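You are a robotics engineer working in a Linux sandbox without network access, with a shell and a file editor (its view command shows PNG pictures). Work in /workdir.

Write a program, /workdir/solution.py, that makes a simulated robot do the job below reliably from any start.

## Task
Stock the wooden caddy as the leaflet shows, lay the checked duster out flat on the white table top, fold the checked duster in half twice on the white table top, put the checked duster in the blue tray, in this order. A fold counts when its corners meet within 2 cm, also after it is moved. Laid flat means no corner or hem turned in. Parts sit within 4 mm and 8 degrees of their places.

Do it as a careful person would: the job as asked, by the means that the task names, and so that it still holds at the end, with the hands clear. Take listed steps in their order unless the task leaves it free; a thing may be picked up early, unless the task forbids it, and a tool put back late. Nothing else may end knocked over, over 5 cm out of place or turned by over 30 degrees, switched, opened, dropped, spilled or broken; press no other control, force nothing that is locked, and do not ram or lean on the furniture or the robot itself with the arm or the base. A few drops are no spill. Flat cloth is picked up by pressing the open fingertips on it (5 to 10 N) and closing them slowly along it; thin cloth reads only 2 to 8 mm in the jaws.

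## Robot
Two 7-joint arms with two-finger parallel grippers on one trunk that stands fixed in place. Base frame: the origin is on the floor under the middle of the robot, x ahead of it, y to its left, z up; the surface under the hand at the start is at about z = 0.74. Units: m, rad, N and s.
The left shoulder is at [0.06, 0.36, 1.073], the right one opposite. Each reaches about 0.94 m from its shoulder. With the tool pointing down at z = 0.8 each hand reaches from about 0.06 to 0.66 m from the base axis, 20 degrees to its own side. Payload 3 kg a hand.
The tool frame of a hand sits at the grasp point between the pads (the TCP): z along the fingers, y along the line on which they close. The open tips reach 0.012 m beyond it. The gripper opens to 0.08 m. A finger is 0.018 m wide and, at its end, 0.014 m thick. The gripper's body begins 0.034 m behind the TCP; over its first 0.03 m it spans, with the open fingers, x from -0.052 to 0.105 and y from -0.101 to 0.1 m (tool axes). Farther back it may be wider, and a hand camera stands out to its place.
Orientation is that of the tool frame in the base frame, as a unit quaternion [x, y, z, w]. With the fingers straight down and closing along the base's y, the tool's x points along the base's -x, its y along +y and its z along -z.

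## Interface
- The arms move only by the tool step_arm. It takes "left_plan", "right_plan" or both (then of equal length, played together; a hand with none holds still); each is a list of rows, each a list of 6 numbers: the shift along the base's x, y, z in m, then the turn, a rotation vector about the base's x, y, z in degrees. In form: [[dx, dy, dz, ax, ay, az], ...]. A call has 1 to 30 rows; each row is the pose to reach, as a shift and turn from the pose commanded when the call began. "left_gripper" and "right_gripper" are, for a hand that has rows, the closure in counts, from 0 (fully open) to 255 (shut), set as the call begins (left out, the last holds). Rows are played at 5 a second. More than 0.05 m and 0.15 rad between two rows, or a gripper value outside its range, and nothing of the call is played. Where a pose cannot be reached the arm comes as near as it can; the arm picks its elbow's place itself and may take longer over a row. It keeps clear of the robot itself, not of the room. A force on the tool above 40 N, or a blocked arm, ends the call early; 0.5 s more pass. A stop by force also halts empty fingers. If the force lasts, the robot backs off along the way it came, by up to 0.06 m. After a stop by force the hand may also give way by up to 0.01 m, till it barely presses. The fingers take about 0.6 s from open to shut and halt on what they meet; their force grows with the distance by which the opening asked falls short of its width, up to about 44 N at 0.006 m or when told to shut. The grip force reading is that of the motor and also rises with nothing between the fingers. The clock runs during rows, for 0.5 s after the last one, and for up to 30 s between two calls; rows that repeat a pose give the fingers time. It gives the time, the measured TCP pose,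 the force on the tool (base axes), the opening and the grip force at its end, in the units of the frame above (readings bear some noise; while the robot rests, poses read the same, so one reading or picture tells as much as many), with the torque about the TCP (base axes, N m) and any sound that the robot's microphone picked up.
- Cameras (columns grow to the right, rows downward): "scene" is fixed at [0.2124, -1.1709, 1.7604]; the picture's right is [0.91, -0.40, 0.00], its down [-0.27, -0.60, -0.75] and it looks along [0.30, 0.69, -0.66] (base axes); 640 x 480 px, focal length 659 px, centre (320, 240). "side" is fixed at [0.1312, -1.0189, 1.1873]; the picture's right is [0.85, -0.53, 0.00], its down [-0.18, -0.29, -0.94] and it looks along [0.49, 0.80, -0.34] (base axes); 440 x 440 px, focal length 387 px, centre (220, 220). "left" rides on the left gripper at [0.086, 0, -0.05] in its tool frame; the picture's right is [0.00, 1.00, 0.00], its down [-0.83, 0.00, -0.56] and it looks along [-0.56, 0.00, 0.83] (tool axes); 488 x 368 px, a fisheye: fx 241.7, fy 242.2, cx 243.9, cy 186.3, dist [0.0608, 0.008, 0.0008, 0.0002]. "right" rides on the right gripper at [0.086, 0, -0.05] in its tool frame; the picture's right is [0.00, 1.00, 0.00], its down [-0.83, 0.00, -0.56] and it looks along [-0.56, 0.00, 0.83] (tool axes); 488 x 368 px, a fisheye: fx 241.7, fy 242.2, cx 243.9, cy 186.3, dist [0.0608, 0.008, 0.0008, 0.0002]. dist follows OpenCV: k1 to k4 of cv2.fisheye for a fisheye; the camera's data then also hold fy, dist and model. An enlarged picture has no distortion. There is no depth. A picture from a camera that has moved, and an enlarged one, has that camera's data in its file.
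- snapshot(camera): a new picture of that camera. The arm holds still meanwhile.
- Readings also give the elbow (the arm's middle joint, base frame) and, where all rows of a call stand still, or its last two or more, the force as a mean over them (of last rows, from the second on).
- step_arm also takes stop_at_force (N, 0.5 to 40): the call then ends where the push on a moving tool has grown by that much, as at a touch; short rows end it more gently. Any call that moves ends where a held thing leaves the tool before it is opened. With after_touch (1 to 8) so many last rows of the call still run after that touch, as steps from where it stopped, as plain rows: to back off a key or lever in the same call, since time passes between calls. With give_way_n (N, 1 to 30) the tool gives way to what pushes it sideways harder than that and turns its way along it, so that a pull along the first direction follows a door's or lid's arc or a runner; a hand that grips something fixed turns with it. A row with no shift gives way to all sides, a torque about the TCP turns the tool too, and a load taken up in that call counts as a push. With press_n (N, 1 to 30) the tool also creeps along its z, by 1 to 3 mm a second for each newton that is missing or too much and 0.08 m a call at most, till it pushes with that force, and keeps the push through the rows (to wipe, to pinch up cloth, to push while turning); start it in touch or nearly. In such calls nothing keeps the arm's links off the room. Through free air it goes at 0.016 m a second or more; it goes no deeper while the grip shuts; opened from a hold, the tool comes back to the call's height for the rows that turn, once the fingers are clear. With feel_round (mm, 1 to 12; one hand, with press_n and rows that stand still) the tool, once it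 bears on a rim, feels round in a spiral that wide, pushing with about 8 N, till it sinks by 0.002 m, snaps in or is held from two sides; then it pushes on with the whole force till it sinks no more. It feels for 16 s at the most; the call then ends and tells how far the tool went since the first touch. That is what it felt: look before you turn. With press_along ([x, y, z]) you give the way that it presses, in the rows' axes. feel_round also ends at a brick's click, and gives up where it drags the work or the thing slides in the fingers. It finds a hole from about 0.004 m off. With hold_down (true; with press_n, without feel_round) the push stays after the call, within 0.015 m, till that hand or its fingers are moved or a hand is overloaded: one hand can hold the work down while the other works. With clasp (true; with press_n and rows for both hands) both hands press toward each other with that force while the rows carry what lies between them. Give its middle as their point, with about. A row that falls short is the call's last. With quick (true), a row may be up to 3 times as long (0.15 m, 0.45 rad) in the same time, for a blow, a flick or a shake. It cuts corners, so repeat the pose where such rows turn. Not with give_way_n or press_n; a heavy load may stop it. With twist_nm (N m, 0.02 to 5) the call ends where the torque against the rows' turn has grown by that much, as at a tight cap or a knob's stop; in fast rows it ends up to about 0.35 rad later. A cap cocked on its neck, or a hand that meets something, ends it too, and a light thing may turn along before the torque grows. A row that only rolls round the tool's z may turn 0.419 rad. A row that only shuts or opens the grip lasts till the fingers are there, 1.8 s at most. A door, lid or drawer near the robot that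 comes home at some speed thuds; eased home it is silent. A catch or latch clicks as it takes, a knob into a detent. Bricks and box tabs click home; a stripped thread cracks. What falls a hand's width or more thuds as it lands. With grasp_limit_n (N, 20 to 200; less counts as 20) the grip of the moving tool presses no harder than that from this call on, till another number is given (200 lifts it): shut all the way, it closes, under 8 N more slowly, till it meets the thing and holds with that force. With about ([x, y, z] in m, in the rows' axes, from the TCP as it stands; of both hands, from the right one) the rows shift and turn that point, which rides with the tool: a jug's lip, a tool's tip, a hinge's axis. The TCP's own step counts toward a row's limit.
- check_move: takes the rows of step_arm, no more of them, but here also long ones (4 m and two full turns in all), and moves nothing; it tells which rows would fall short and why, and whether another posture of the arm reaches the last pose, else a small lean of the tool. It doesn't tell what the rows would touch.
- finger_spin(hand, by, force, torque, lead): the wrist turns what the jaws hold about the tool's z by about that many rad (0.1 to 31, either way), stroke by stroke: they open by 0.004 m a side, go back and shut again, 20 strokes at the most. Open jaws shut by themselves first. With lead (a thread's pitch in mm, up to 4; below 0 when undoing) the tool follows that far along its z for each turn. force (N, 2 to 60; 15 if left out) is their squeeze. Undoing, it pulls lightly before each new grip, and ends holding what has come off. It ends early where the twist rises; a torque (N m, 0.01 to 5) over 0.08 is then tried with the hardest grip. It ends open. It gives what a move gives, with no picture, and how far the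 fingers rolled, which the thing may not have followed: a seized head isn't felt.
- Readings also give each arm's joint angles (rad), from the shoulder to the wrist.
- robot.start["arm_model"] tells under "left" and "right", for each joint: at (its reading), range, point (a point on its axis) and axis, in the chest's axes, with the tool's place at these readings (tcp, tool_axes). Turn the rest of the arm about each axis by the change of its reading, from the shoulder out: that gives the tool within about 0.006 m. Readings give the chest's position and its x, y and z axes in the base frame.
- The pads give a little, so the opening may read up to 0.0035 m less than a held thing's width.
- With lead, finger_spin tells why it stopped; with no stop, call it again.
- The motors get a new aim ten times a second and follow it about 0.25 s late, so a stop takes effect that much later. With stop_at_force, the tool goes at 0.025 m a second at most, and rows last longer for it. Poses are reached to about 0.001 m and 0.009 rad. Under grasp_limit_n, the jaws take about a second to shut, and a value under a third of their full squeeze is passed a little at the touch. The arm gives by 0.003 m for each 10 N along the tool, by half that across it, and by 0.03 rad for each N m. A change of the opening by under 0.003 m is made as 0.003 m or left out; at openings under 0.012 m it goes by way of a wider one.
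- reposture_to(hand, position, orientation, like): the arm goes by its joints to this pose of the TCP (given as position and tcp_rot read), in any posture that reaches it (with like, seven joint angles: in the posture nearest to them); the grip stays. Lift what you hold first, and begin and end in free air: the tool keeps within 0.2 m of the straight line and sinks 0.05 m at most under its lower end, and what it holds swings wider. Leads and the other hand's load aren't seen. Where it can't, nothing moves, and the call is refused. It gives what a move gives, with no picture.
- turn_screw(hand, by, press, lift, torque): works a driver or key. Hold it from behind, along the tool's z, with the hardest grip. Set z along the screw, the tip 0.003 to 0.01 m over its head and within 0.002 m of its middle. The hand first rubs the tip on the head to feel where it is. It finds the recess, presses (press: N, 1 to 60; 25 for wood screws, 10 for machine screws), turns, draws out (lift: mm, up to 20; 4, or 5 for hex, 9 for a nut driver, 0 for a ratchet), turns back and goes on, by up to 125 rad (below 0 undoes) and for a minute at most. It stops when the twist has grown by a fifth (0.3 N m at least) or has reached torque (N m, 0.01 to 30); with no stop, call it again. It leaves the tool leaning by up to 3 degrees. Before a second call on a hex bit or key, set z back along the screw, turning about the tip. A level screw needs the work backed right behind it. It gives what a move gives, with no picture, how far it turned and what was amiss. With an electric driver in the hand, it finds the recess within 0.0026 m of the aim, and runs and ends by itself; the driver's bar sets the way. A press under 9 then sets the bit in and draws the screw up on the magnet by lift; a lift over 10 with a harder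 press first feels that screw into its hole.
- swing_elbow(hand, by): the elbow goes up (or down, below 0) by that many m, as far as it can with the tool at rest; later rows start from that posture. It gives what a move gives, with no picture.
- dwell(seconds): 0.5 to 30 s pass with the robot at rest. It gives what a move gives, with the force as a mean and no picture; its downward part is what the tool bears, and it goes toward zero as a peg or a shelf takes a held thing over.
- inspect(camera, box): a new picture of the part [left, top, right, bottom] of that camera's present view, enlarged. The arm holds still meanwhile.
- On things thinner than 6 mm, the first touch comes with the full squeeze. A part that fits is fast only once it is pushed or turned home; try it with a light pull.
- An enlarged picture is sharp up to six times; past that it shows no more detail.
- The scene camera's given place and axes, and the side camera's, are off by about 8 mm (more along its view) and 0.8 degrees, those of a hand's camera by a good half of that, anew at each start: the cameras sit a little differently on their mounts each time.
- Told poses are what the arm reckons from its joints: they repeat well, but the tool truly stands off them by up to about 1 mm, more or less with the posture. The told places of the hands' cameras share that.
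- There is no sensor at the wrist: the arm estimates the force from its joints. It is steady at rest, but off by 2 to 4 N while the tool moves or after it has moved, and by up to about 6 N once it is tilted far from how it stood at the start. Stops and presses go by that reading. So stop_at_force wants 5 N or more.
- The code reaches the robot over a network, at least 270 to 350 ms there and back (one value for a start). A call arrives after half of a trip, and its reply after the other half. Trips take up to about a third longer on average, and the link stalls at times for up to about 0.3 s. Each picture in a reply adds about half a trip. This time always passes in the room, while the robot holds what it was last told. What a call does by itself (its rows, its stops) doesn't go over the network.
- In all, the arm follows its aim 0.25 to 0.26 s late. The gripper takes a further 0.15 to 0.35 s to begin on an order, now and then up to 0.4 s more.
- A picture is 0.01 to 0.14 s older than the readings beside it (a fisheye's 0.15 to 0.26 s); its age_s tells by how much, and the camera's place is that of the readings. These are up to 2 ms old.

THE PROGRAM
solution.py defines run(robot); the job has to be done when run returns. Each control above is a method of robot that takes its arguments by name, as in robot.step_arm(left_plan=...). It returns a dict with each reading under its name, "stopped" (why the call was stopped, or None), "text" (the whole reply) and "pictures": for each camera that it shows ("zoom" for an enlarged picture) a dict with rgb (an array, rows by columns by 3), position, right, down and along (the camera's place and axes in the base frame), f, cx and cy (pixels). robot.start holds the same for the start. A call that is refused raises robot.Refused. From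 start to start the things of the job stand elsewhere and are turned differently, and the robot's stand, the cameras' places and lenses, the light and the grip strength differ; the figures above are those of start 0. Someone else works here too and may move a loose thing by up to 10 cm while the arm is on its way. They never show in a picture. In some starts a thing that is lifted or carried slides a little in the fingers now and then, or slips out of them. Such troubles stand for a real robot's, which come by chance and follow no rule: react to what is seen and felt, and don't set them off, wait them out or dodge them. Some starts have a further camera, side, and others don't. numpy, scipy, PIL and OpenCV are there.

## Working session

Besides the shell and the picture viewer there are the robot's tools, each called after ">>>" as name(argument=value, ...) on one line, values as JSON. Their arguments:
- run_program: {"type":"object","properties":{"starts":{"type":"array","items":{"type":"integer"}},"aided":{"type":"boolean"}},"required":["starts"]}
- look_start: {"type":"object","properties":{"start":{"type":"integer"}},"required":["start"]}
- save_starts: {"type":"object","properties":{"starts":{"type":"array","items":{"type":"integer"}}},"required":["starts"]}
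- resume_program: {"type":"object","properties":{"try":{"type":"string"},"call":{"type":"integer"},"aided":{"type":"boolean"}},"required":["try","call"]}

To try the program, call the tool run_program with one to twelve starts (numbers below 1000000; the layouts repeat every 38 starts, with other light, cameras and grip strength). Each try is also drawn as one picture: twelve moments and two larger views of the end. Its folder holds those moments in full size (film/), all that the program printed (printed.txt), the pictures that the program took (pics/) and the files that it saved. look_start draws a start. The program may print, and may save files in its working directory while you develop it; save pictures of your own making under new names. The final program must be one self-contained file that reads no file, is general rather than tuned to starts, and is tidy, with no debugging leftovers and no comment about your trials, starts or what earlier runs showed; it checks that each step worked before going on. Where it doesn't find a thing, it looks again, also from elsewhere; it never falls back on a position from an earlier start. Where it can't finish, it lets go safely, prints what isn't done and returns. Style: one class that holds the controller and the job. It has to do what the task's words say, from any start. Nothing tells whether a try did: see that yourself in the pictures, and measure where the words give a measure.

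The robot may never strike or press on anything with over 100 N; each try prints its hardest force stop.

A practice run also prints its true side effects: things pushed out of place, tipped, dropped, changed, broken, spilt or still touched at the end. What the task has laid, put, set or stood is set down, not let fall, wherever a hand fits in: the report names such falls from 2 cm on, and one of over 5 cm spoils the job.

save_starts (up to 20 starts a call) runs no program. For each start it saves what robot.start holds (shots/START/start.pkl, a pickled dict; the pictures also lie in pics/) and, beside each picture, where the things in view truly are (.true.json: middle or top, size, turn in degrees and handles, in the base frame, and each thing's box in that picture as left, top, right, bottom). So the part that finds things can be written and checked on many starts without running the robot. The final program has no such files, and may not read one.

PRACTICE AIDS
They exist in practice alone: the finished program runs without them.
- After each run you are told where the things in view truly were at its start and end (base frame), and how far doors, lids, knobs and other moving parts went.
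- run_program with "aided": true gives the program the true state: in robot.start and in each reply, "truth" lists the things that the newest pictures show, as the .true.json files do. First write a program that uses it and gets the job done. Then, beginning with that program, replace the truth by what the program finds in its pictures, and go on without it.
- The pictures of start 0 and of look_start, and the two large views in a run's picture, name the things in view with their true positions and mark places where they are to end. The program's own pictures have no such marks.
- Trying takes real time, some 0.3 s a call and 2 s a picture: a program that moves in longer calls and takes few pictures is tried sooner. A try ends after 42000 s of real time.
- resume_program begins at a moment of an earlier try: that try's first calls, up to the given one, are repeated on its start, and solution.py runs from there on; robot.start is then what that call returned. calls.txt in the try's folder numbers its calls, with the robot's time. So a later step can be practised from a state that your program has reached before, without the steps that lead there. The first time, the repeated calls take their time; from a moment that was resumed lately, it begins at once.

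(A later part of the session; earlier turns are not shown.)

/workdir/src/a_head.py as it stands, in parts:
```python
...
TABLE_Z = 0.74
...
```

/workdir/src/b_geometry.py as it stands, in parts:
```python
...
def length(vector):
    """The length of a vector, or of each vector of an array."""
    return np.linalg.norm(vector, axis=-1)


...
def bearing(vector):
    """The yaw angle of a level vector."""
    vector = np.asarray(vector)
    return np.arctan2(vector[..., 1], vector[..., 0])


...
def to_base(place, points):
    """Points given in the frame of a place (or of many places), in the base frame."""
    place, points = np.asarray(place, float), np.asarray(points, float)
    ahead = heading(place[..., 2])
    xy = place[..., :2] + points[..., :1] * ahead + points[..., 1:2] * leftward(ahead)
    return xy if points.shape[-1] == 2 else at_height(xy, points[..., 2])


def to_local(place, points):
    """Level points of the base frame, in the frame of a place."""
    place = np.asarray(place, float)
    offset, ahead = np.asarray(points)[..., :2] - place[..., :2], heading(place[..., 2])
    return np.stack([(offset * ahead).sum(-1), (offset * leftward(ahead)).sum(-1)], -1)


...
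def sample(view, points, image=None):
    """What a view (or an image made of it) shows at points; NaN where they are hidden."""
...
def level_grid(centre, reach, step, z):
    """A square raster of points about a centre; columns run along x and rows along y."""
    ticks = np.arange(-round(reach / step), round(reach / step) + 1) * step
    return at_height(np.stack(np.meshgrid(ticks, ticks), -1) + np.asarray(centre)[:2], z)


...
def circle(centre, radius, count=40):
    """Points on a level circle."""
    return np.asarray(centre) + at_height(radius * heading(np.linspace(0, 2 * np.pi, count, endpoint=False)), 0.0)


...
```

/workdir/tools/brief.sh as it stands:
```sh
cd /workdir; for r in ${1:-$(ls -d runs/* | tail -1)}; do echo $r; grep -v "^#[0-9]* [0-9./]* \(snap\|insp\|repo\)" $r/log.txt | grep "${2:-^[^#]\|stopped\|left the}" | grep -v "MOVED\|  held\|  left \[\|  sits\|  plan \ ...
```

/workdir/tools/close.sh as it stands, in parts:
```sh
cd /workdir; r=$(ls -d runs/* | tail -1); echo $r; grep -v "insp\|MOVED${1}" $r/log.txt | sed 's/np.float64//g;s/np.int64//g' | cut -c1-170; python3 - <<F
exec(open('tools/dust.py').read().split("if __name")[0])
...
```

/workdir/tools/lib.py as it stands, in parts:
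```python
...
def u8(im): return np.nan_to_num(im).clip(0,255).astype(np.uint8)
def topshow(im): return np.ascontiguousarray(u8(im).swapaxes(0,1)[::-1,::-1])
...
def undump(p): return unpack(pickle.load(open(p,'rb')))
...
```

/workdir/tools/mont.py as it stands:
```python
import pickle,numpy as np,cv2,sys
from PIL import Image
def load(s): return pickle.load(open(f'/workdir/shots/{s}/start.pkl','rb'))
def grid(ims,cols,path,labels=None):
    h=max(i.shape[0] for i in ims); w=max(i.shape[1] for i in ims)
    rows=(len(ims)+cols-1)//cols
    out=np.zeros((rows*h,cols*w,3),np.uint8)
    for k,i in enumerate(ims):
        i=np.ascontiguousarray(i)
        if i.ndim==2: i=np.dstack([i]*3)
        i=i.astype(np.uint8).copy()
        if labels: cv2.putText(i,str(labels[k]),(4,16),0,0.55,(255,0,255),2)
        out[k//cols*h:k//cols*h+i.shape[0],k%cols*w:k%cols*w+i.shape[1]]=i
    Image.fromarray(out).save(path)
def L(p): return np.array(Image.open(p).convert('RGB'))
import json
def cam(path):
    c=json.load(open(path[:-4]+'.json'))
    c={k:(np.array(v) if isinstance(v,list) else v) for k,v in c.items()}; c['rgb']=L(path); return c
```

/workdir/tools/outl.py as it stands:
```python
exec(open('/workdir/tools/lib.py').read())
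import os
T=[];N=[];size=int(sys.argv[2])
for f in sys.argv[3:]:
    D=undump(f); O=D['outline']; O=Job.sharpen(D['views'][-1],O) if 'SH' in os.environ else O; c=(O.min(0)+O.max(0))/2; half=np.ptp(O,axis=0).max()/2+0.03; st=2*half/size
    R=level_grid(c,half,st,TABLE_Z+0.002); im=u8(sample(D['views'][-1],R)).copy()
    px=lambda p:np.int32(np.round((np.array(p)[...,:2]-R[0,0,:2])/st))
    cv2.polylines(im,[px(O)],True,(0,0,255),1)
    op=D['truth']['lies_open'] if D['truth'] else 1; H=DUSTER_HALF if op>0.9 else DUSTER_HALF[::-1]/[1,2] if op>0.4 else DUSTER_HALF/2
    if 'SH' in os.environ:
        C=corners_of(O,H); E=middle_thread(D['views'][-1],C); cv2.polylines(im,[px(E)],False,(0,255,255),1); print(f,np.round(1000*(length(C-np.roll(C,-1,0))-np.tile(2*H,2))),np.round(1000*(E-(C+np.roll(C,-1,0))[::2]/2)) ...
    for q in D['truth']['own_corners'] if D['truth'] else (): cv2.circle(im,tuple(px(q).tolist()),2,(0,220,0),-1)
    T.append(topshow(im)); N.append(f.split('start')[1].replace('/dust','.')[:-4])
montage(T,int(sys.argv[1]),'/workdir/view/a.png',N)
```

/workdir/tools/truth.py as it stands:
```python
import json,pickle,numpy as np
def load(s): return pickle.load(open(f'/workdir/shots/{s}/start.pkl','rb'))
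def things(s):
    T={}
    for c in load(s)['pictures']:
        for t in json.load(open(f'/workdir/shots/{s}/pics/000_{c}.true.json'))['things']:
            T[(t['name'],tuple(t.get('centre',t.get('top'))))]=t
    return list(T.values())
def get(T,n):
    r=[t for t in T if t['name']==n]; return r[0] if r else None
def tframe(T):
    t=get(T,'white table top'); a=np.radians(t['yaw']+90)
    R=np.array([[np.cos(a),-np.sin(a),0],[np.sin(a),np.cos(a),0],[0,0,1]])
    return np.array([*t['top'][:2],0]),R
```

```bash
cd /workdir; tools/brief.sh "$(ls -d runs/060*)" "^STAGE\|^Trouble\|^[A-Za-z]*Error\|FOLD" 150
```

```text
runs/060_start1
Trouble with the red pot: stopped in row 5 (left hand): the held thing left the tool; the commanded pose is now the measured one
Trouble with the amber tape roll: it would not go into its seat
Trouble with the amber tape roll: it would not go into its seat
STAGE stocked 362
Trouble in laying the duster out: it is not in the fingers
STAGE flat 26
  FOLD s70 p10 | s 4,-2 -10,-24 | p 0,-6 -8,-25 w3,3 | h 2,-5 -10,-20 | l 0,-1 -16,-23 | e -2,-1 -21,-23 max 314
  FOLD s70 p16 | s 20,10 -6,-3 | p 20,12 -5,-4 w5,3 | h 15,14 -7,2 | l 13,3 -6,4 | e 4,2 -11,4 max 24
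Trouble in laying the duster out: a pose was out of reach
Trouble it would not lie flat
runs/060_start13
STAGE stocked 183
Trouble in laying the duster out: a pose was out of reach
Trouble it would not lie flat
Trouble in laying the duster out: a pose was out of reach
Trouble in laying the duster out: a pose was out of reach
Trouble in laying the duster out: a pose was out of reach
STAGE flat 44
  FOLD s50 p10 | s 2,-2 -5,12 | p 9,17 -18,25 w3,3 | h 4,1 0,12 | l 9,8 -1,11 | e 10,8 -2,11 max 324
  FOLD s80 p16 | s 5,0 -14,-11 | p -6,-4 -16,-10 w3,4 | h -4,-6 -18,-3 | l 3,-4 -14,-5 | e -2,-4 -16,-4 max 19
STAGE stowed 0.02202271554554526
STAGE home 0.02161018278497432
runs/060_start14
STAGE stocked 191
Trouble in laying the duster out: it is not in the fingers
STAGE flat 8
  FOLD s70 p10 | s -3,-19 0,-13 | p 0,-17 0,-14 w3,3 | h -2,-12 -1,-11 | l -2,-8 -1,-11 | e -3,-8 -2,-11 max 322
Trouble the jaws would not shut on it
Trouble the arms have no free way
runs/060_start2
STAGE stocked 177
Trouble in laying the duster out: stopped in row 4 (right hand): the force on the tool passed its limit at 157 N (the readings are from after the stop
Trouble in laying the duster out: it is not in the fingers
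Trouble in laying the duster out: stopped in row 4 (right hand): the force on the tool passed its limit at 95 N (the readings are from after the stop)
Trouble in laying the duster out: a pose was out of reach
Trouble it would not lie flat
Trouble in laying the duster out: a pose was out of reach
Trouble in laying the duster out: a pose was out of reach
Trouble in laying the duster out: a pose was out of reach
Trouble in laying the duster out: a pose was out of reach
Trouble it would not lie flat
runs/060_start4
Trouble with the amber tape roll: it does not sit in its place
Trouble with the amber tape roll: it would not go into its seat
Trouble with the amber tape roll: it would not go into its seat
Trouble with the amber tape roll: it would not go into its seat
Trouble with the amber tape roll: it would not go into its seat
Trouble with the amber tape roll: it would not go into its seat
Trouble with the amber tape roll: it would not go into its seat
Trouble with the amber tape roll: it would not go into its seat
Trouble with the amber tape roll: it would not go into its seat
Trouble with the amber tape roll: it would not go into its seat
Trouble with the amber tape roll: it would not go into its seat
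Trouble with the amber tape roll: it would not go into its seat
RuntimeError: it kept going astray
RuntimeError: the amber tape roll: it kept going astray
runs/060_start5
RuntimeError: reposture_to was refused: it found no way there; nothing moved
RuntimeError: the amber tape roll: reposture_to was refused: it found no way there; nothing moved
runs/060_start7
STAGE stocked 178
STAGE flat 8
  FOLD s70 p10 | s 8,5 2,15 | p 8,7 2,10 w4,4 | h 14,19 -3,23 | l 14,18 -1,17 | e 13,18 -1,17 max 328
  FOLD s70 p16 | s -1,-5 32,-22 | p 7,-7 42,-24 w5,4 | h 18,-11 56,-32 | l 24,-14 56,-30 | e 23,-14 52,-30 max 65
Trouble in laying the duster out: it is not in the fingers
Trouble it would not lie flat
runs/060_start8
Trouble with the yellow spool: reposture_to was refused: it found no way there; nothing moved
Trouble with the red spool: the fingers did not close on it
Trouble with the amber tape roll: stopped in row 4 (left hand): the held thing left the tool; the commanded pose is now the measured one
STAGE stocked 227
Trouble in laying the duster out: it is not in the fingers
Trouble in laying the duster out: stopped in row 4 (left hand): the force on the tool passed its limit at 132 N (the readings are from after the stop)
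Trouble in laying the duster out: it is not in the fingers
Trouble in laying the duster out: it is not in the fingers
Trouble it would not lie flat
Trouble in laying the duster out: stopped in row 4 (left hand): the force on the tool passed its limit at 110 N (the readings are from after the stop)
Trouble in laying the duster out: a pose was out of reach
Trouble in laying the duster out: a pose was out of reach
Trouble in laying the duster out: a pose was out of reach
Trouble in laying the duster out: a pose was out of reach
Trouble in laying the duster out: a pose was out of reach
Trouble in laying the duster out: a pose was out of reach
Trouble in laying the duster out: a pose was out of reach
Trouble in laying the duster out: a pose was out of reach
Trouble it would not lie flat
```

```bash
cd /workdir; for s in 1 2 7 8; do echo == $s; grep -B2 "^#.*passed its limit" runs/060_start$s/log.txt | sed 's/the force on the tool passed its limit//; s/(the readings.*//' | cut -c1-230 | head -12; done
```

```text
== 1
#1123 2464.6/3740 repo  r n0 p[0.4288, -0.2344, 0.8423] f[0.9, 1.3, -0.1] w0.0802 dq 0.01 
#1124 2467.0/3741 step  l n6 p[0.4758, 0.0801, 0.7626] f[-0.5, -1.0, 1.0] w0.0456 r n6 p[0.4294, -0.2348, 0.7614] f[1.9, -0.2, -0.3] w0.046  
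#1125 2469.2/3745 step  l n5 p[0.4764, 0.0797, 0.7539] f[-0.1, -0.5, 0.6] w0.0456 r n5 p[0.4299, -0.2346, 0.7538] f[-0.2, -0.8, 1.4] w0.046  press_n stopped in row 5 (right hand):  at 56 N 
--
#1293 2851.2/4210 step  l n5 p[0.4628, 0.0757, 0.7532] f[0.9, -1.4, 5.4] w0.046 r n5 p[0.4194, -0.2393, 0.754] f[0.0, 0.2, 2.6] w0.046  press_n 
#1294 2852.5/4212 step  l n2 p[0.4618, 0.0615, 0.7533] f[0.7, 2.8, 7.0] w0.046 r n2 p[0.4221, -0.2242, 0.7536] f[0.3, -1.8, 5.1] w0.046  press_n 
#1295 2855.4/4218 step  l n1 p[0.4617, 0.0606, 0.7538] f[-0.1, 1.5, -0.6] w0.0027 r n1 p[0.4226, -0.2241, 0.7538] f[0.8, 0.5, 2.1] w0.0027  press_n stopped in row 1 (right hand):  at 48 N 
== 2
#216 437.5/466 step  l n6 p[0.5465, 0.2513, 0.7622] f[0.5, -1.1, 0.3] w0.0463 r n6 p[0.6692, -0.0517, 0.7616] f[1.0, -0.1, 0.7] w0.0456  
#217 439.4/472 step  l n5 p[0.5475, 0.252, 0.753] f[-0.6, -0.3, 9.2] w0.0461 r n5 p[0.6701, -0.0515, 0.754] f[1.5, 0.3, 5.5] w0.0456  press_n 
#218 440.7/476 step  l n2 p[0.5478, 0.251, 0.753] f[0.5, 0.0, -0.5] w0.0463 r n2 p[0.6697, -0.0488, 0.7544] f[1.1, -0.3, 0.8] w0.0456  press_n stopped in row 2 (left hand):  at 40 N 
--
  MOVED checked duster [0.555, 0.017, 0.755] [0.778, 0.062, 0.758] None None tilt None
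#269 585.4/988 step  l n11 p[0.8324, 0.2116, 0.814] f[-0.5, -0.8, -1.1] w0.0024 r n11 p[0.8751, 0.005, 0.8136] f[0.1, 3.0, 1.5] w0.0022  
#270 587.4/996 step  l n4 p[0.8322, 0.2113, 0.7679] f[-0.1, -2.0, -0.4] w0.0024 r n4 p[0.881, 0.0087, 0.7908] f[2.0, 4.4, 3.7] w0.0022  stopped in row 4 (right hand):  at 157 N 
--
#347 775.0/1376 step  l n6 p[0.4737, 0.1663, 0.7617] f[-0.9, -1.6, -1.5] w0.0463 r n6 p[0.5478, -0.1338, 0.7618] f[0.8, -0.6, 1.2] w0.0463  
#348 776.8/1381 step  l n5 p[0.4745, 0.1663, 0.7529] f[0.3, 0.7, 8.0] w0.0458 r n5 p[0.5473, -0.1341, 0.7547] f[0.8, 0.2, 1.8] w0.0463  press_n 
#349 778.2/1385 step  l n2 p[0.4766, 0.1593, 0.7529] f[0.3, -0.9, -0.6] w0.0463 r n2 p[0.5462, -0.123, 0.7543] f[1.8, -0.6, 2.5] w0.0463  press_n stopped in row 2 (left hand):  at 42 N 
--
== 7
#534 1274.4/2524 repo  r n0 p[0.3835, -0.3239, 0.8424] f[-0.2, -0.2, -1.5] w0.0462 dq 0.02 
#535 1276.4/2526 step  l n6 p[0.5187, -0.0632, 0.7618] f[0.0, -0.2, 1.3] w0.0458 r n6 p[0.3837, -0.324, 0.7622] f[0.7, 0.8, -0.7] w0.0462  
#536 1278.4/2532 step  l n5 p[0.5184, -0.0633, 0.7556] f[1.2, -1.2, 0.0] w0.0458 r n5 p[0.3839, -0.3247, 0.7547] f[2.7, 1.8, 0.1] w0.0462  press_n stopped in row 5 (right hand):  at 70 N 
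#537 1280.2/2537 step  l n2 p[0.5114, -0.0767, 0.755] f[1.7, 1.8, 5.9] w0.0458 r n2 p[0.3929, -0.3118, 0.7538] f[-5.4, -2.2, 18.5] w0.0462  press_n 
#538 1282.2/2544 step  l n1 p[0.5126, -0.0782, 0.756] f[1.2, -1.1, -0.5] w0.0042 r n1 p[0.3937, -0.3112, 0.7552] f[0.8, 1.2, -2.3] w0.0077  press_n stopped in row 1 (right hand):  at 62 N 
--
#550 1307.0/2581 repo  l n0 p[0.5157, -0.0169, 0.8423] f[0.0, -0.5, -0.3] w0.0458 dq 0.03 
#551 1309.1/2583 step  l n6 p[0.5163, -0.0168, 0.7624] f[1.1, -0.7, 1.3] w0.0458 r n6 p[0.42, -0.3098, 0.7615] f[-0.3, 0.2, -1.1] w0.0458  
#552 1311.2/2591 step  l n5 p[0.5172, -0.0171, 0.7568] f[1.2, -1.6, 3.2] w0.0458 r n5 p[0.4213, -0.3097, 0.7565] f[0.9, 0.7, -0.7] w0.0462  press_n stopped in row 5 (right hand):  at 55 N 
--
  MOVED checked duster [0.5, -0.167, 0.767] [0.498, -0.167, 0.749] None None tilt None
#583 1405.0/2825 step  l n4 p[0.4403, -0.0172, 0.7627] f[0.3, -0.5, 0.9] w0.0028 r n4 p[0.431, -0.3212, 0.7624] f[0.0, -0.4, 0.1] w0.0028  
== 8
  MOVED checked duster [0.603, -0.033, 0.76] [0.833, -0.04, 0.761] None None tilt None
#567 1304.6/2688 step  l n11 p[0.8935, 0.0408, 0.8141] f[-1.7, -0.7, 0.1] w0.0032 r n11 p[0.8835, -0.1817, 0.8136] f[0.8, -0.6, -0.7] w0.0026  
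#568 1306.3/2695 step  l n4 p[0.896, 0.0386, 0.7881] f[-0.5, -0.7, 3.7] w0.0032 r n4 p[0.8834, -0.1806, 0.774] f[1.7, 0.5, -0.4] w0.0026  stopped in row 4 (left hand):  at 132 N 
--
  MOVED checked duster [0.573, -0.078, 0.757] [0.795, -0.088, 0.761] None None tilt None
#850 2022.6/4106 step  l n11 p[0.8961, 0.0374, 0.8137] f[-1.5, -1.2, -0.1] w0.0032 r n11 p[0.8874, -0.1808, 0.8142] f[0.0, 0.6, -0.7] w0.0032  
#851 2024.2/4112 step  l n4 p[0.898, 0.0377, 0.7876] f[0.2, -1.2, 1.6] w0.0032 r n4 p[0.8873, -0.1808, 0.7825] f[1.5, 0.6, -1.1] w0.0032  stopped in row 4 (left hand):  at 110 N 
```

```bash
cd /workdir; cat > tools/hist.py <<'E'
# compact history of the lay-flat rounds
import sys,re
for r in sys.argv[1:]:
    out=''
    for l in open(r+'/log.txt'):
        if l.startswith('  DUSTER'): out+=' | %s:%d'%(l.split()[1],100*float(l.split()[-1]))
        elif l.startswith('  slid'): out+='s'
        elif l.startswith('  taut'): out+=' T%s'%l.split()[1][2:4]
        elif l.startswith('  lay'): out+=('e' if 'True' in l else 'd') if 'left right' in l else ' tr'
        elif l.startswith('  flat True'): out+='F'
        elif l.startswith('  act'): out+=' '+l.split()[1]
        elif l.startswith('Trouble') and out: out+=' !'+('reach' if 'reach' in l else 'fing' if 'fingers' in l else 'force' if 'force' in l else l.split()[-1])
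    print(r[5:],out)
E
python3 tools/hist.py runs/060*
```

```text
060_start1  | 1:17 tr | 2:30 tr | 3:41 T32d | 4:56 T38d | 5:57 T31e | 6:75 T27d | 7:85ss | 8:94ss | 9:97ss | 10:97 !fing | 11:90 T27e | 12:91ss | 13:97ss | 14:93ss | 15:94s | 16:96s | 17:97 T27d | 18:87ss | 19:95ss | 20:97ss | 21:97s | 22:95 T27e | 23:92ss | 24:97s | 25:97s | 26:97Fe | 27:50e | 28:27 | 29:27 tr | 30:40 T30e | 31:54 T27d | 32:56 T38d | 33:65 T29d | 34:92ss | 35:96s | 36:94ss | 37:92s | 38:92s | 39:96 T29e | 40:91ss | 41:97ss | 42:98ss | 43:98 T29d | 44:94ss | 45:97ss | 46:97ss | 47:98F !reach | 48:91 T29e | 49:91ss | 50:89s | 51:96ss | 52:97s | 53:97 T29d | 54:94ss | 55:97ss | 56:97Fs | 57:97 T27e | 58:91ss !flat
060_start13  | 1:15 tr | 2:42 T37e | 3:42 T27d | 4:40 T40e | 5:36 T29d | 6:52 T21d | 7:85s | 8:90ss | 9:90ss | 10:90Fs | 11:90 T29e | 12:83ss | 13:89s | 14:89s | 15:90Fs | 16:90 T24d | 17:85s | 18:90ss | 19:90ss | 20:90s | 21:91s | 22:91 T26e | 23:85ss | 24:89s | 25:92s | 26:92s | 27:92 T24d | 28:85 !reach | 29:86ss | 30:79s !flat | 31:91 !reach | 32:88s | 33:92ss | 34:92 !reach | 35:87s | 36:91 T27e | 37:88ss | 38:88 !reach | 39:87s | 40:86s | 41:90 T27e | 42:94s | 43:97s | 44:98Fe | 45:51e | 46:25 | 47:25 | 48:25 | 49:25
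060_start14  | 1:20 tr | 2:38 T38d | 3:40 !fing | 4:42 T31e | 5:86ss | 6:95Fs | 7:96s | 8:97Fe | 9:51e !it !way
060_start2  | 1:21 tr | 2:28 T41e | 3:38 T28d | 4:75 T20e !force | 5:61 !fing | 6:62 T31e | 7:44 T30d | 8:62 T29d | 9:69 T25e | 10:79 T30d | 11:69 T39e | 12:50 T26d | 13:60 T36e | 14:51 T20e !force | 15:69 T37e | 16:52 T28d | 17:66 T23e | 18:80 T26d | 19:71 T24e | 20:63 T34e | 21:39 T26d | 22:68ss | 23:81s | 24:93ss | 25:89s | 26:95 T26e | 27:83s !reach | 28:82ss | 29:87ss | 30:88s !flat | 31:87s !reach | 32:82s | 33:87s | 34:87 T26e | 35:83s !reach | 36:81s | 37:86s | 38:87s | 39:86 T24d | 40:79 T23e | 41:83 T29d | 42:87s | 43:95s | 44:95s | 45:96s | 46:96 T26e | 47:83s | 48:85ss | 49:88ss | 50:87s | 51:90 T24d | 52:81s !reach | 53:77 T24d | 54:79ss | 55:86ss | 56:86ss | 57:87s | 58:89 T26e | 59:84s !reach | 60:85s !flat
060_start4 
060_start5 
060_start7  | 1:19 tr | 2:32 T24e | 3:53 T29d | 4:86ss | 5:96s | 6:96Fs | 7:97Fs | 8:97Fe | 9:50e | 10:28 | 11:28 tr | 12:23 tr | 13:31 tr | 14:32 tr | 15:27 tr | 16:30 tr | 17:27 tr | 18:32 tr | 19:27 tr | 20:21 tr | 21:23 tr | 22:40 T40d | 23:55 !fing | 24:52 T38e | 25:41 T30d | 26:52 T38e | 27:55 T27d | 28:53 T29d | 29:33 T30e | 30:56 T32e | 31:39 T34d | 32:37 T32d | 33:38 T27e | 34:44 T36d | 35:48 T28e | 36:37 T33d | 37:48 T31e | 38:77 T28d | 39:91ss | 40:96ss !flat
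060_start8  | 1:18 tr | 2:33 tr | 3:28 T37e | 4:38 T30d | 5:61 T41e | 6:53 T19e | 7:72s | 8:59 T39e | 9:49 T30e | 10:47 T27e | 11:42 T23e | 12:45 tr !fing | 13:45 tr | 14:57 T25d | 15:64 T30e | 16:74 T23e | 17:59 T22e !force | 18:55 T27d | 19:79s | 20:80ss | 21:81ss | 22:80s | 23:81s | 24:82 !fing | 25:76 T30d | 26:69 T36e | 27:44 T26d | 28:67 !fing | 29:63 T24d | 30:51 tr !flat | 31:37 T36e | 32:36 T24d | 33:56 T21e !force | 34:60 T23e | 35:67 T26d | 36:87ss | 37:96 !reach | 38:90 !reach | 39:88s | 40:91 T26e | 41:86ss | 42:90 !reach | 43:91 !reach | 44:91s | 45:92 T26d | 46:86s | 47:93s | 48:95 !reach | 49:91s | 50:92 T26e | 51:80s | 52:95 !reach | 53:90ss | 54:95 !reach | 55:92s | 56:95 T26d | 57:88s | 58:94s | 59:96 !reach | 60:92 T27e !flat
```

```bash
cd /workdir; d(){ r=$1; shift; for k in "$@"; do printf "runs/060_start$r/dust%02d.pkl " $k; done; }; python3 tools/outl.py 5 320 $(d 1 7 9 12 15 17 26) $(d 13 7 8 10 12 15 22 41 42 44) $(d 2 27 30) $(d 8 21 37 41)
```

```text
(no output)
```

View /workdir/view/a.png

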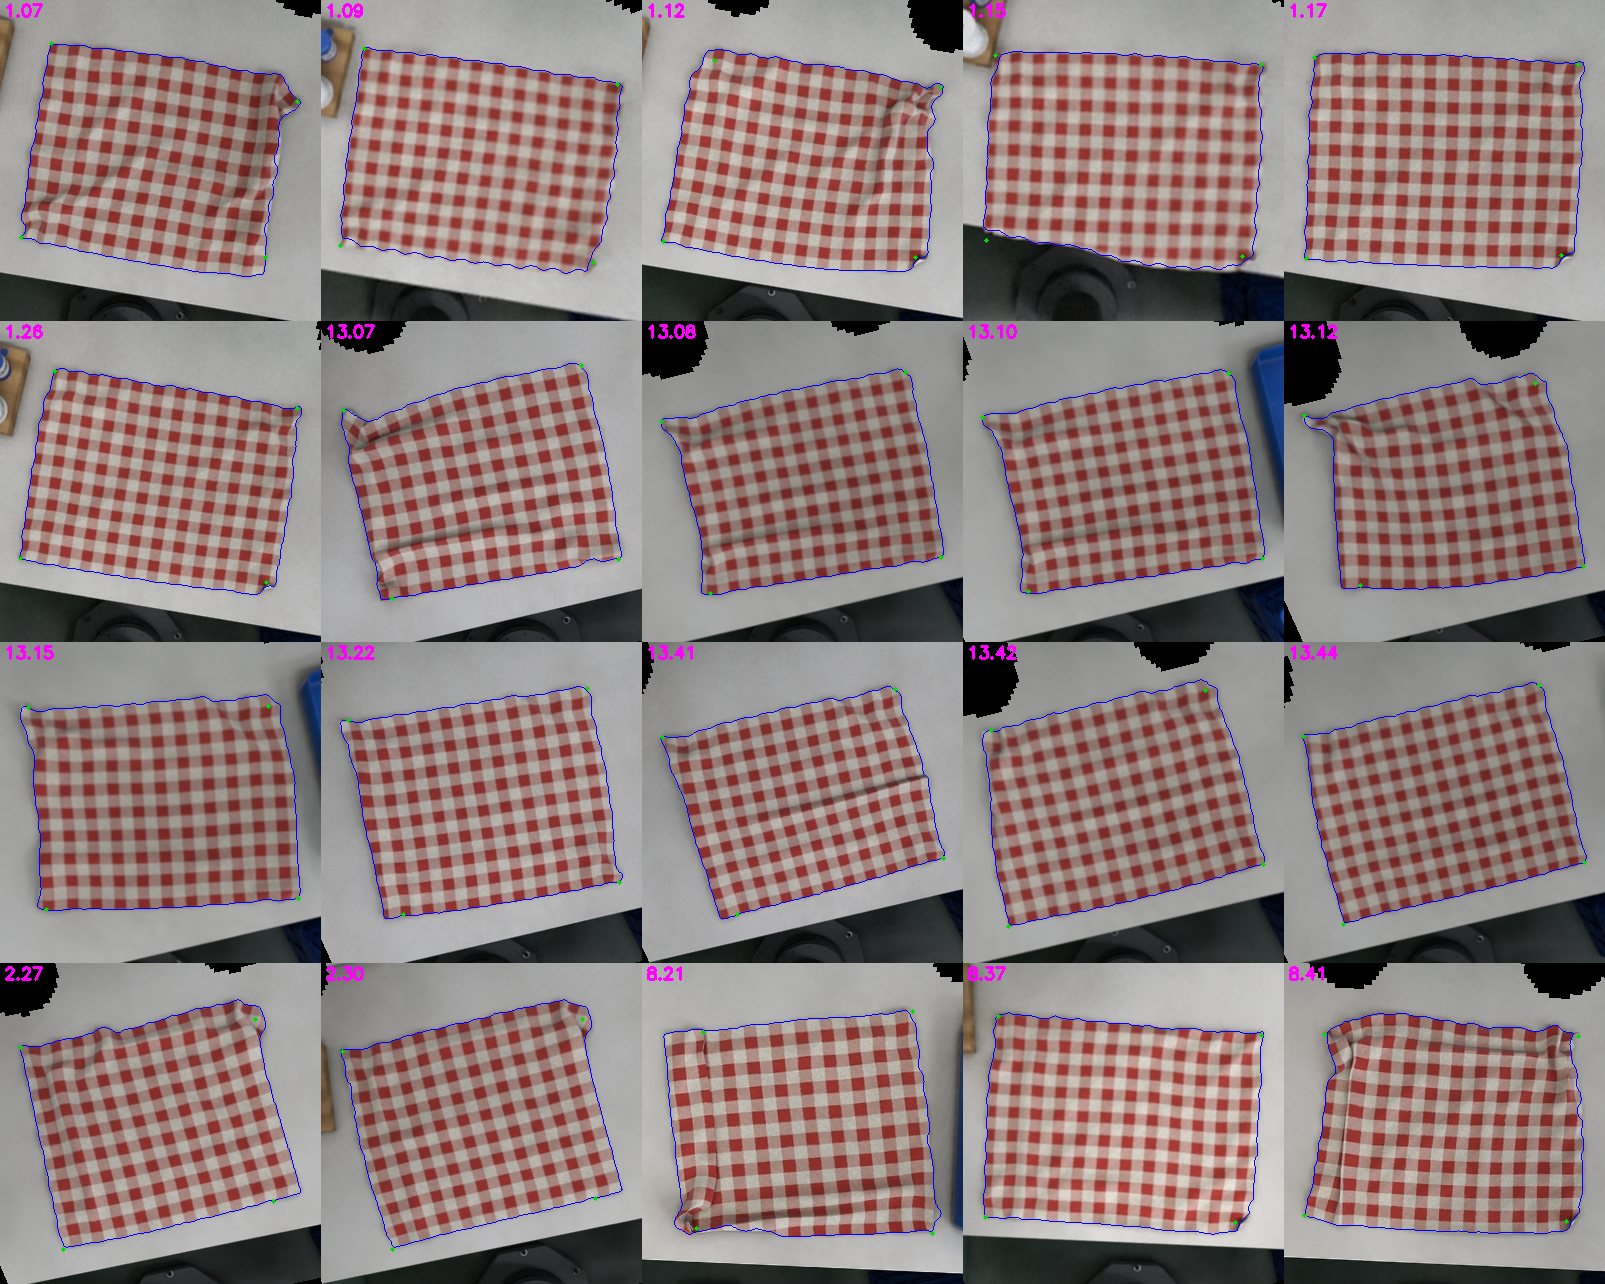

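```bash
cd /workdir; cat tools/outl.py; python3 - <<'E'
s=open('/workdir/tools/outl.py').read()
open('/workdir/tools/seq.py','w').write('''# seq.py cols size run k... : top views at one scale, with the pinches that followed
exec(open('/workdir/tools/lib.py').read())
import re,os
cols,size=int(sys.argv[1]),int(sys.argv[2]); ims=[]; R=float(os.environ.get('R',0.28))
for a in sys.argv[3:]:
    if not a.isdigit(): r='/workdir/runs/'+a; log=open(r+'/log.txt').read(); continue
    d=undump(r+'/dust%02d.pkl'%int(a)); O=d['outline']; c=(O.min(0)+O.max(0))/2; st=2*R/size
    im=topshow(sample(d['views'][-1],level_grid(c,R,st,TABLE_Z+0.003))*1.2); n=len(im)
    px=lambda p:tuple(np.int32(np.round((n-1)/2-(np.array(p)[1::-1]-c[::-1])/st)).tolist())
    if d['truth']:
        for k,p in enumerate(d['truth']['own_corners']): cv2.circle(im,px(p),3,(0,255,0) if k%2 else (0,160,255),-1)
    seg=log.split('  DUSTER %d '%int(a))[1].split('  DUSTER')[0]
    for l in [l for l in seg.split('\\n') if 'press_n' in l][:1]:
        for p in re.findall(r' p(\\[.*?\\])',l): cv2.circle(im,px(eval(p)),6,(0,0,255),2)
    cv2.putText(im,r.split('start')[1]+'.'+a+' '+' '.join(re.findall(r'taut (\\S+)',seg)+re.findall(r'  act (\\S+)',seg)),(2,14),0,0.5,(255,0,255),2); ims.append(cv2.resize(im,(size,size)))
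montage(ims,cols,'/workdir/view/a.png')
''')
E
python3 tools/seq.py 6 270 060_start2 2 3 4 6 7 8 9 10 11 12 13 14 060_start8 3 4 5 6 8 9 10 11 14 15 16 17 060_start13 2 3 4 5 6 7
```

```text
exec(open('/workdir/tools/lib.py').read())
import os
T=[];N=[];size=int(sys.argv[2])
for f in sys.argv[3:]:
    D=undump(f); O=D['outline']; O=Job.sharpen(D['views'][-1],O) if 'SH' in os.environ else O; c=(O.min(0)+O.max(0))/2; half=np.ptp(O,axis=0).max()/2+0.03; st=2*half/size
    R=level_grid(c,half,st,TABLE_Z+0.002); im=u8(sample(D['views'][-1],R)).copy()
    px=lambda p:np.int32(np.round((np.array(p)[...,:2]-R[0,0,:2])/st))
    cv2.polylines(im,[px(O)],True,(0,0,255),1)
    op=D['truth']['lies_open'] if D['truth'] else 1; H=DUSTER_HALF if op>0.9 else DUSTER_HALF[::-1]/[1,2] if op>0.4 else DUSTER_HALF/2
    if 'SH' in os.environ:
        C=corners_of(O,H); E=middle_thread(D['views'][-1],C); cv2.polylines(im,[px(E)],False,(0,255,255),1); print(f,np.round(1000*(length(C-np.roll(C,-1,0))-np.tile(2*H,2))),np.round(1000*(E-(C+np.roll(C,-1,0))[::2]/2))[:,1])
    for q in D['truth']['own_corners'] if D['truth'] else (): cv2.circle(im,tuple(px(q).tolist()),2,(0,220,0),-1)
    T.append(topshow(im)); N.append(f.split('start')[1].replace('/dust','.')[:-4])
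montage(T,int(sys.argv[1]),'/workdir/view/a.png',N)
```

View /workdir/view/a.png

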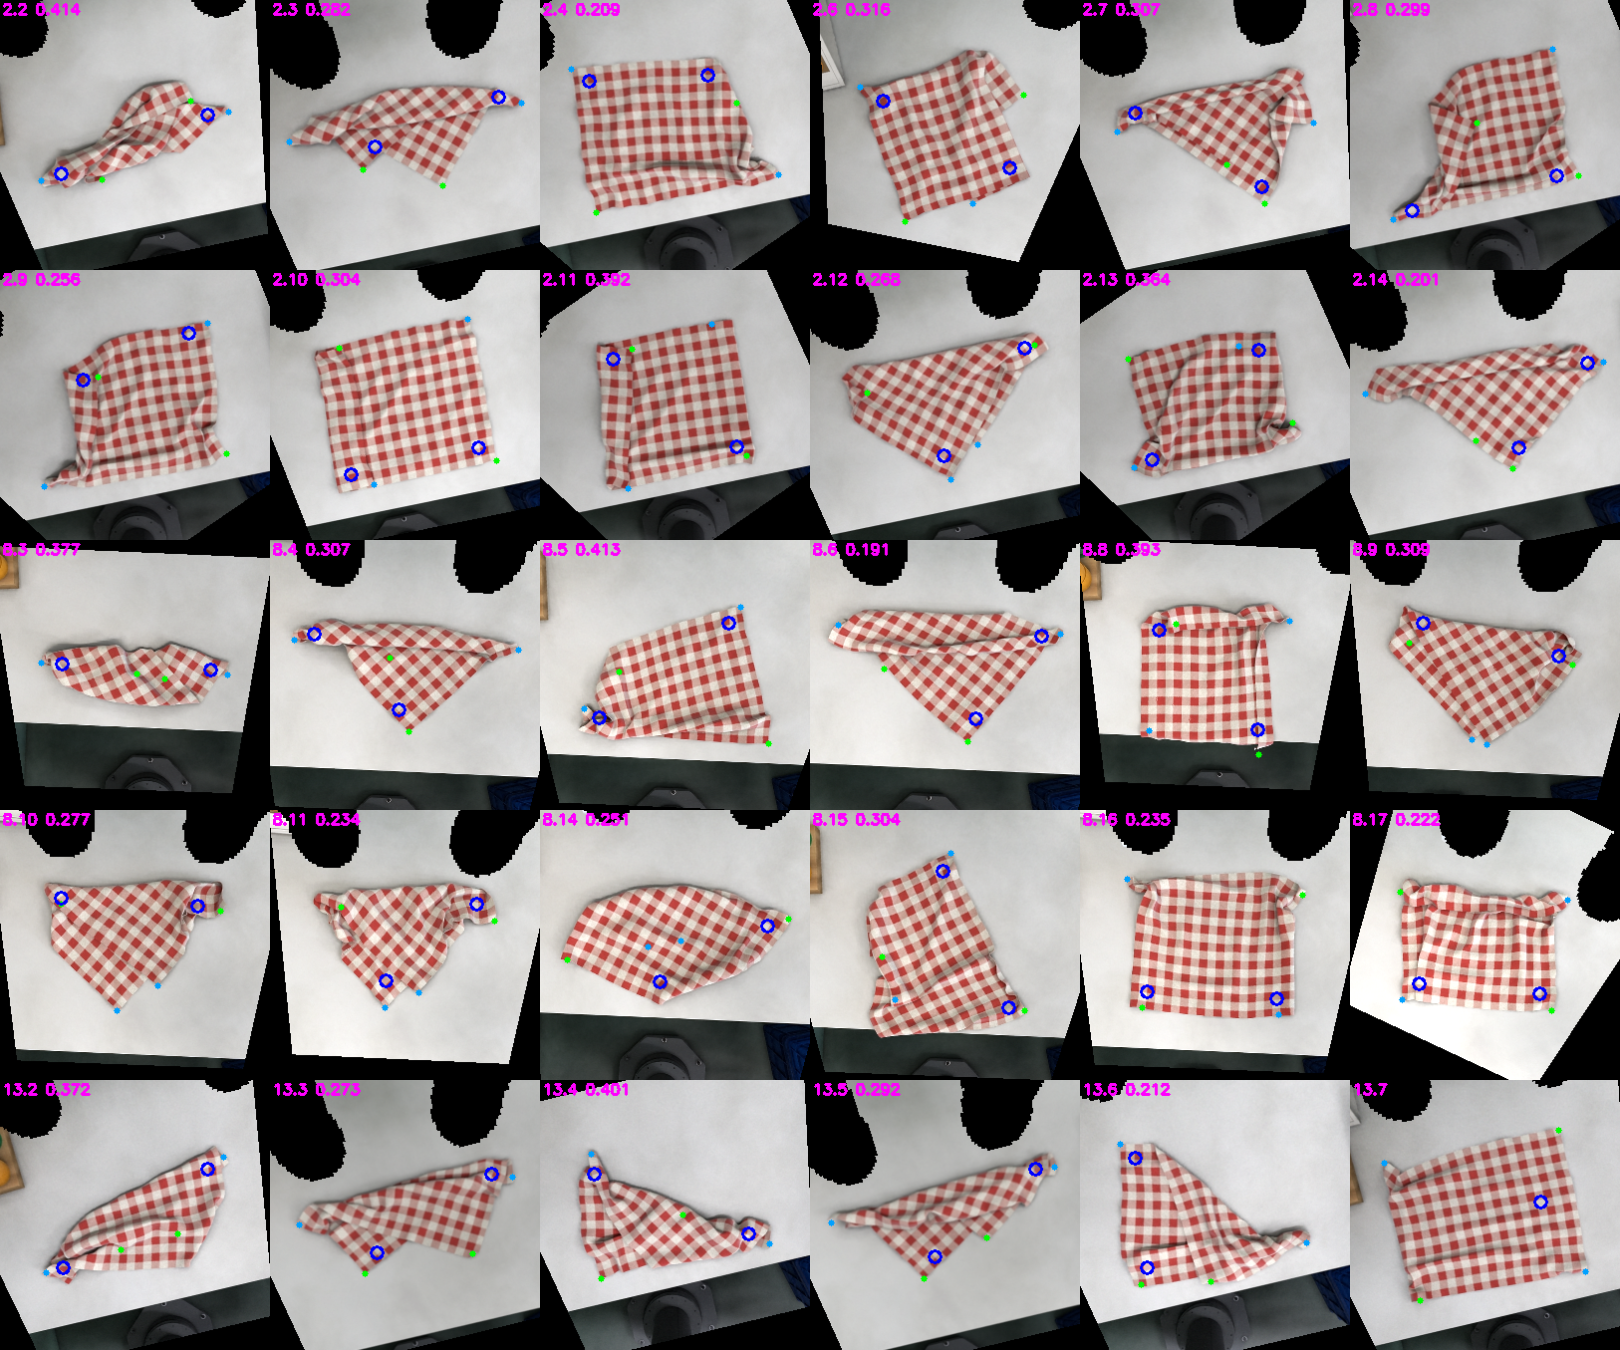

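```bash
cd /workdir; python3 - <<'E'
exec(open('/workdir/tools/lib.py').read())
import re
for r in sorted(glob.glob('runs/060*'))+['runs/056_start9']:
    out=''
    for l in open(r+'/log.txt'):
        if l.startswith('  DUSTER') and float(l.split()[-1])>=0.95:
            D=np.array(eval(re.findall(r'\[\[.*?\]\]',l)[0])); adj=length(D-np.roll(D,-1,0))
            if np.abs(adj-[.314,.414]*2).max()<0.016: out+=' %s:%d'%(l.split()[1],1000*(length(D[0]-D[2])-length(D[1]-D[3])))
    print(r,out)
ims=[]
for f,k,R in (('060_start14/dust08',None,0.23),('060_start1/dust17',1,0.05),('060_start8/dust37',None,0.05),('060_start13/dust10',None,0.06)):
    d=undump('runs/'+f+'.pkl'); D=np.array(d['truth']['own_corners']); print(f,D.tolist())
    if R>0.2:
        pl=[*D.mean(0)[:2],bearing(D[1]-D[0]+D[2]-D[3])]; im=sample(d['views'][-1],to_base(pl,level_grid((0,0),R,R/300,TABLE_Z+0.001))); ims.append(u8(im)[:600,:600]); print(to_local(pl,D))
    else:
        c=D[D[:,2].argmax()] if R<0.06 else D[(D[:,0]+D[:,1]).argmax()]; ims.append(topshow(sample(d['views'][-1],level_grid(c,R,R/100,TABLE_Z+0.001)))[:200,:200])
cv2.imwrite('view/a.png',np.hstack([ims[0],np.vstack(ims[1:])])[...,::-1])
E
```

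```text
runs/060_start1 
runs/060_start13 
runs/060_start14  7:20 8:17
runs/060_start2 
runs/060_start4 
runs/060_start5 
runs/060_start7 
runs/060_start8 
runs/056_start9  7:13
060_start14/dust08 [[0.423, 0.022, 0.744], [0.727, 0.001, 0.741], [0.718, -0.406, 0.742], [0.408, -0.387, 0.745]]
[[-0.1596  0.2046]
 [ 0.1451  0.2034]
 [ 0.1626 -0.2034]
 [-0.148  -0.2046]]
060_start1/dust17 [[0.428, 0.044, 0.749], [0.732, 0.031, 0.741], [0.721, -0.368, 0.753], [0.434, -0.342, 0.757]]
060_start8/dust37 [[0.52, 0.233, 0.742], [0.827, 0.213, 0.748], [0.798, -0.189, 0.753], [0.512, -0.15, 0.76]]
060_start13/dust10 [[0.731, 0.106, 0.741], [0.451, 0.031, 0.741], [0.504, -0.344, 0.741], [0.802, -0.29, 0.741]]
```

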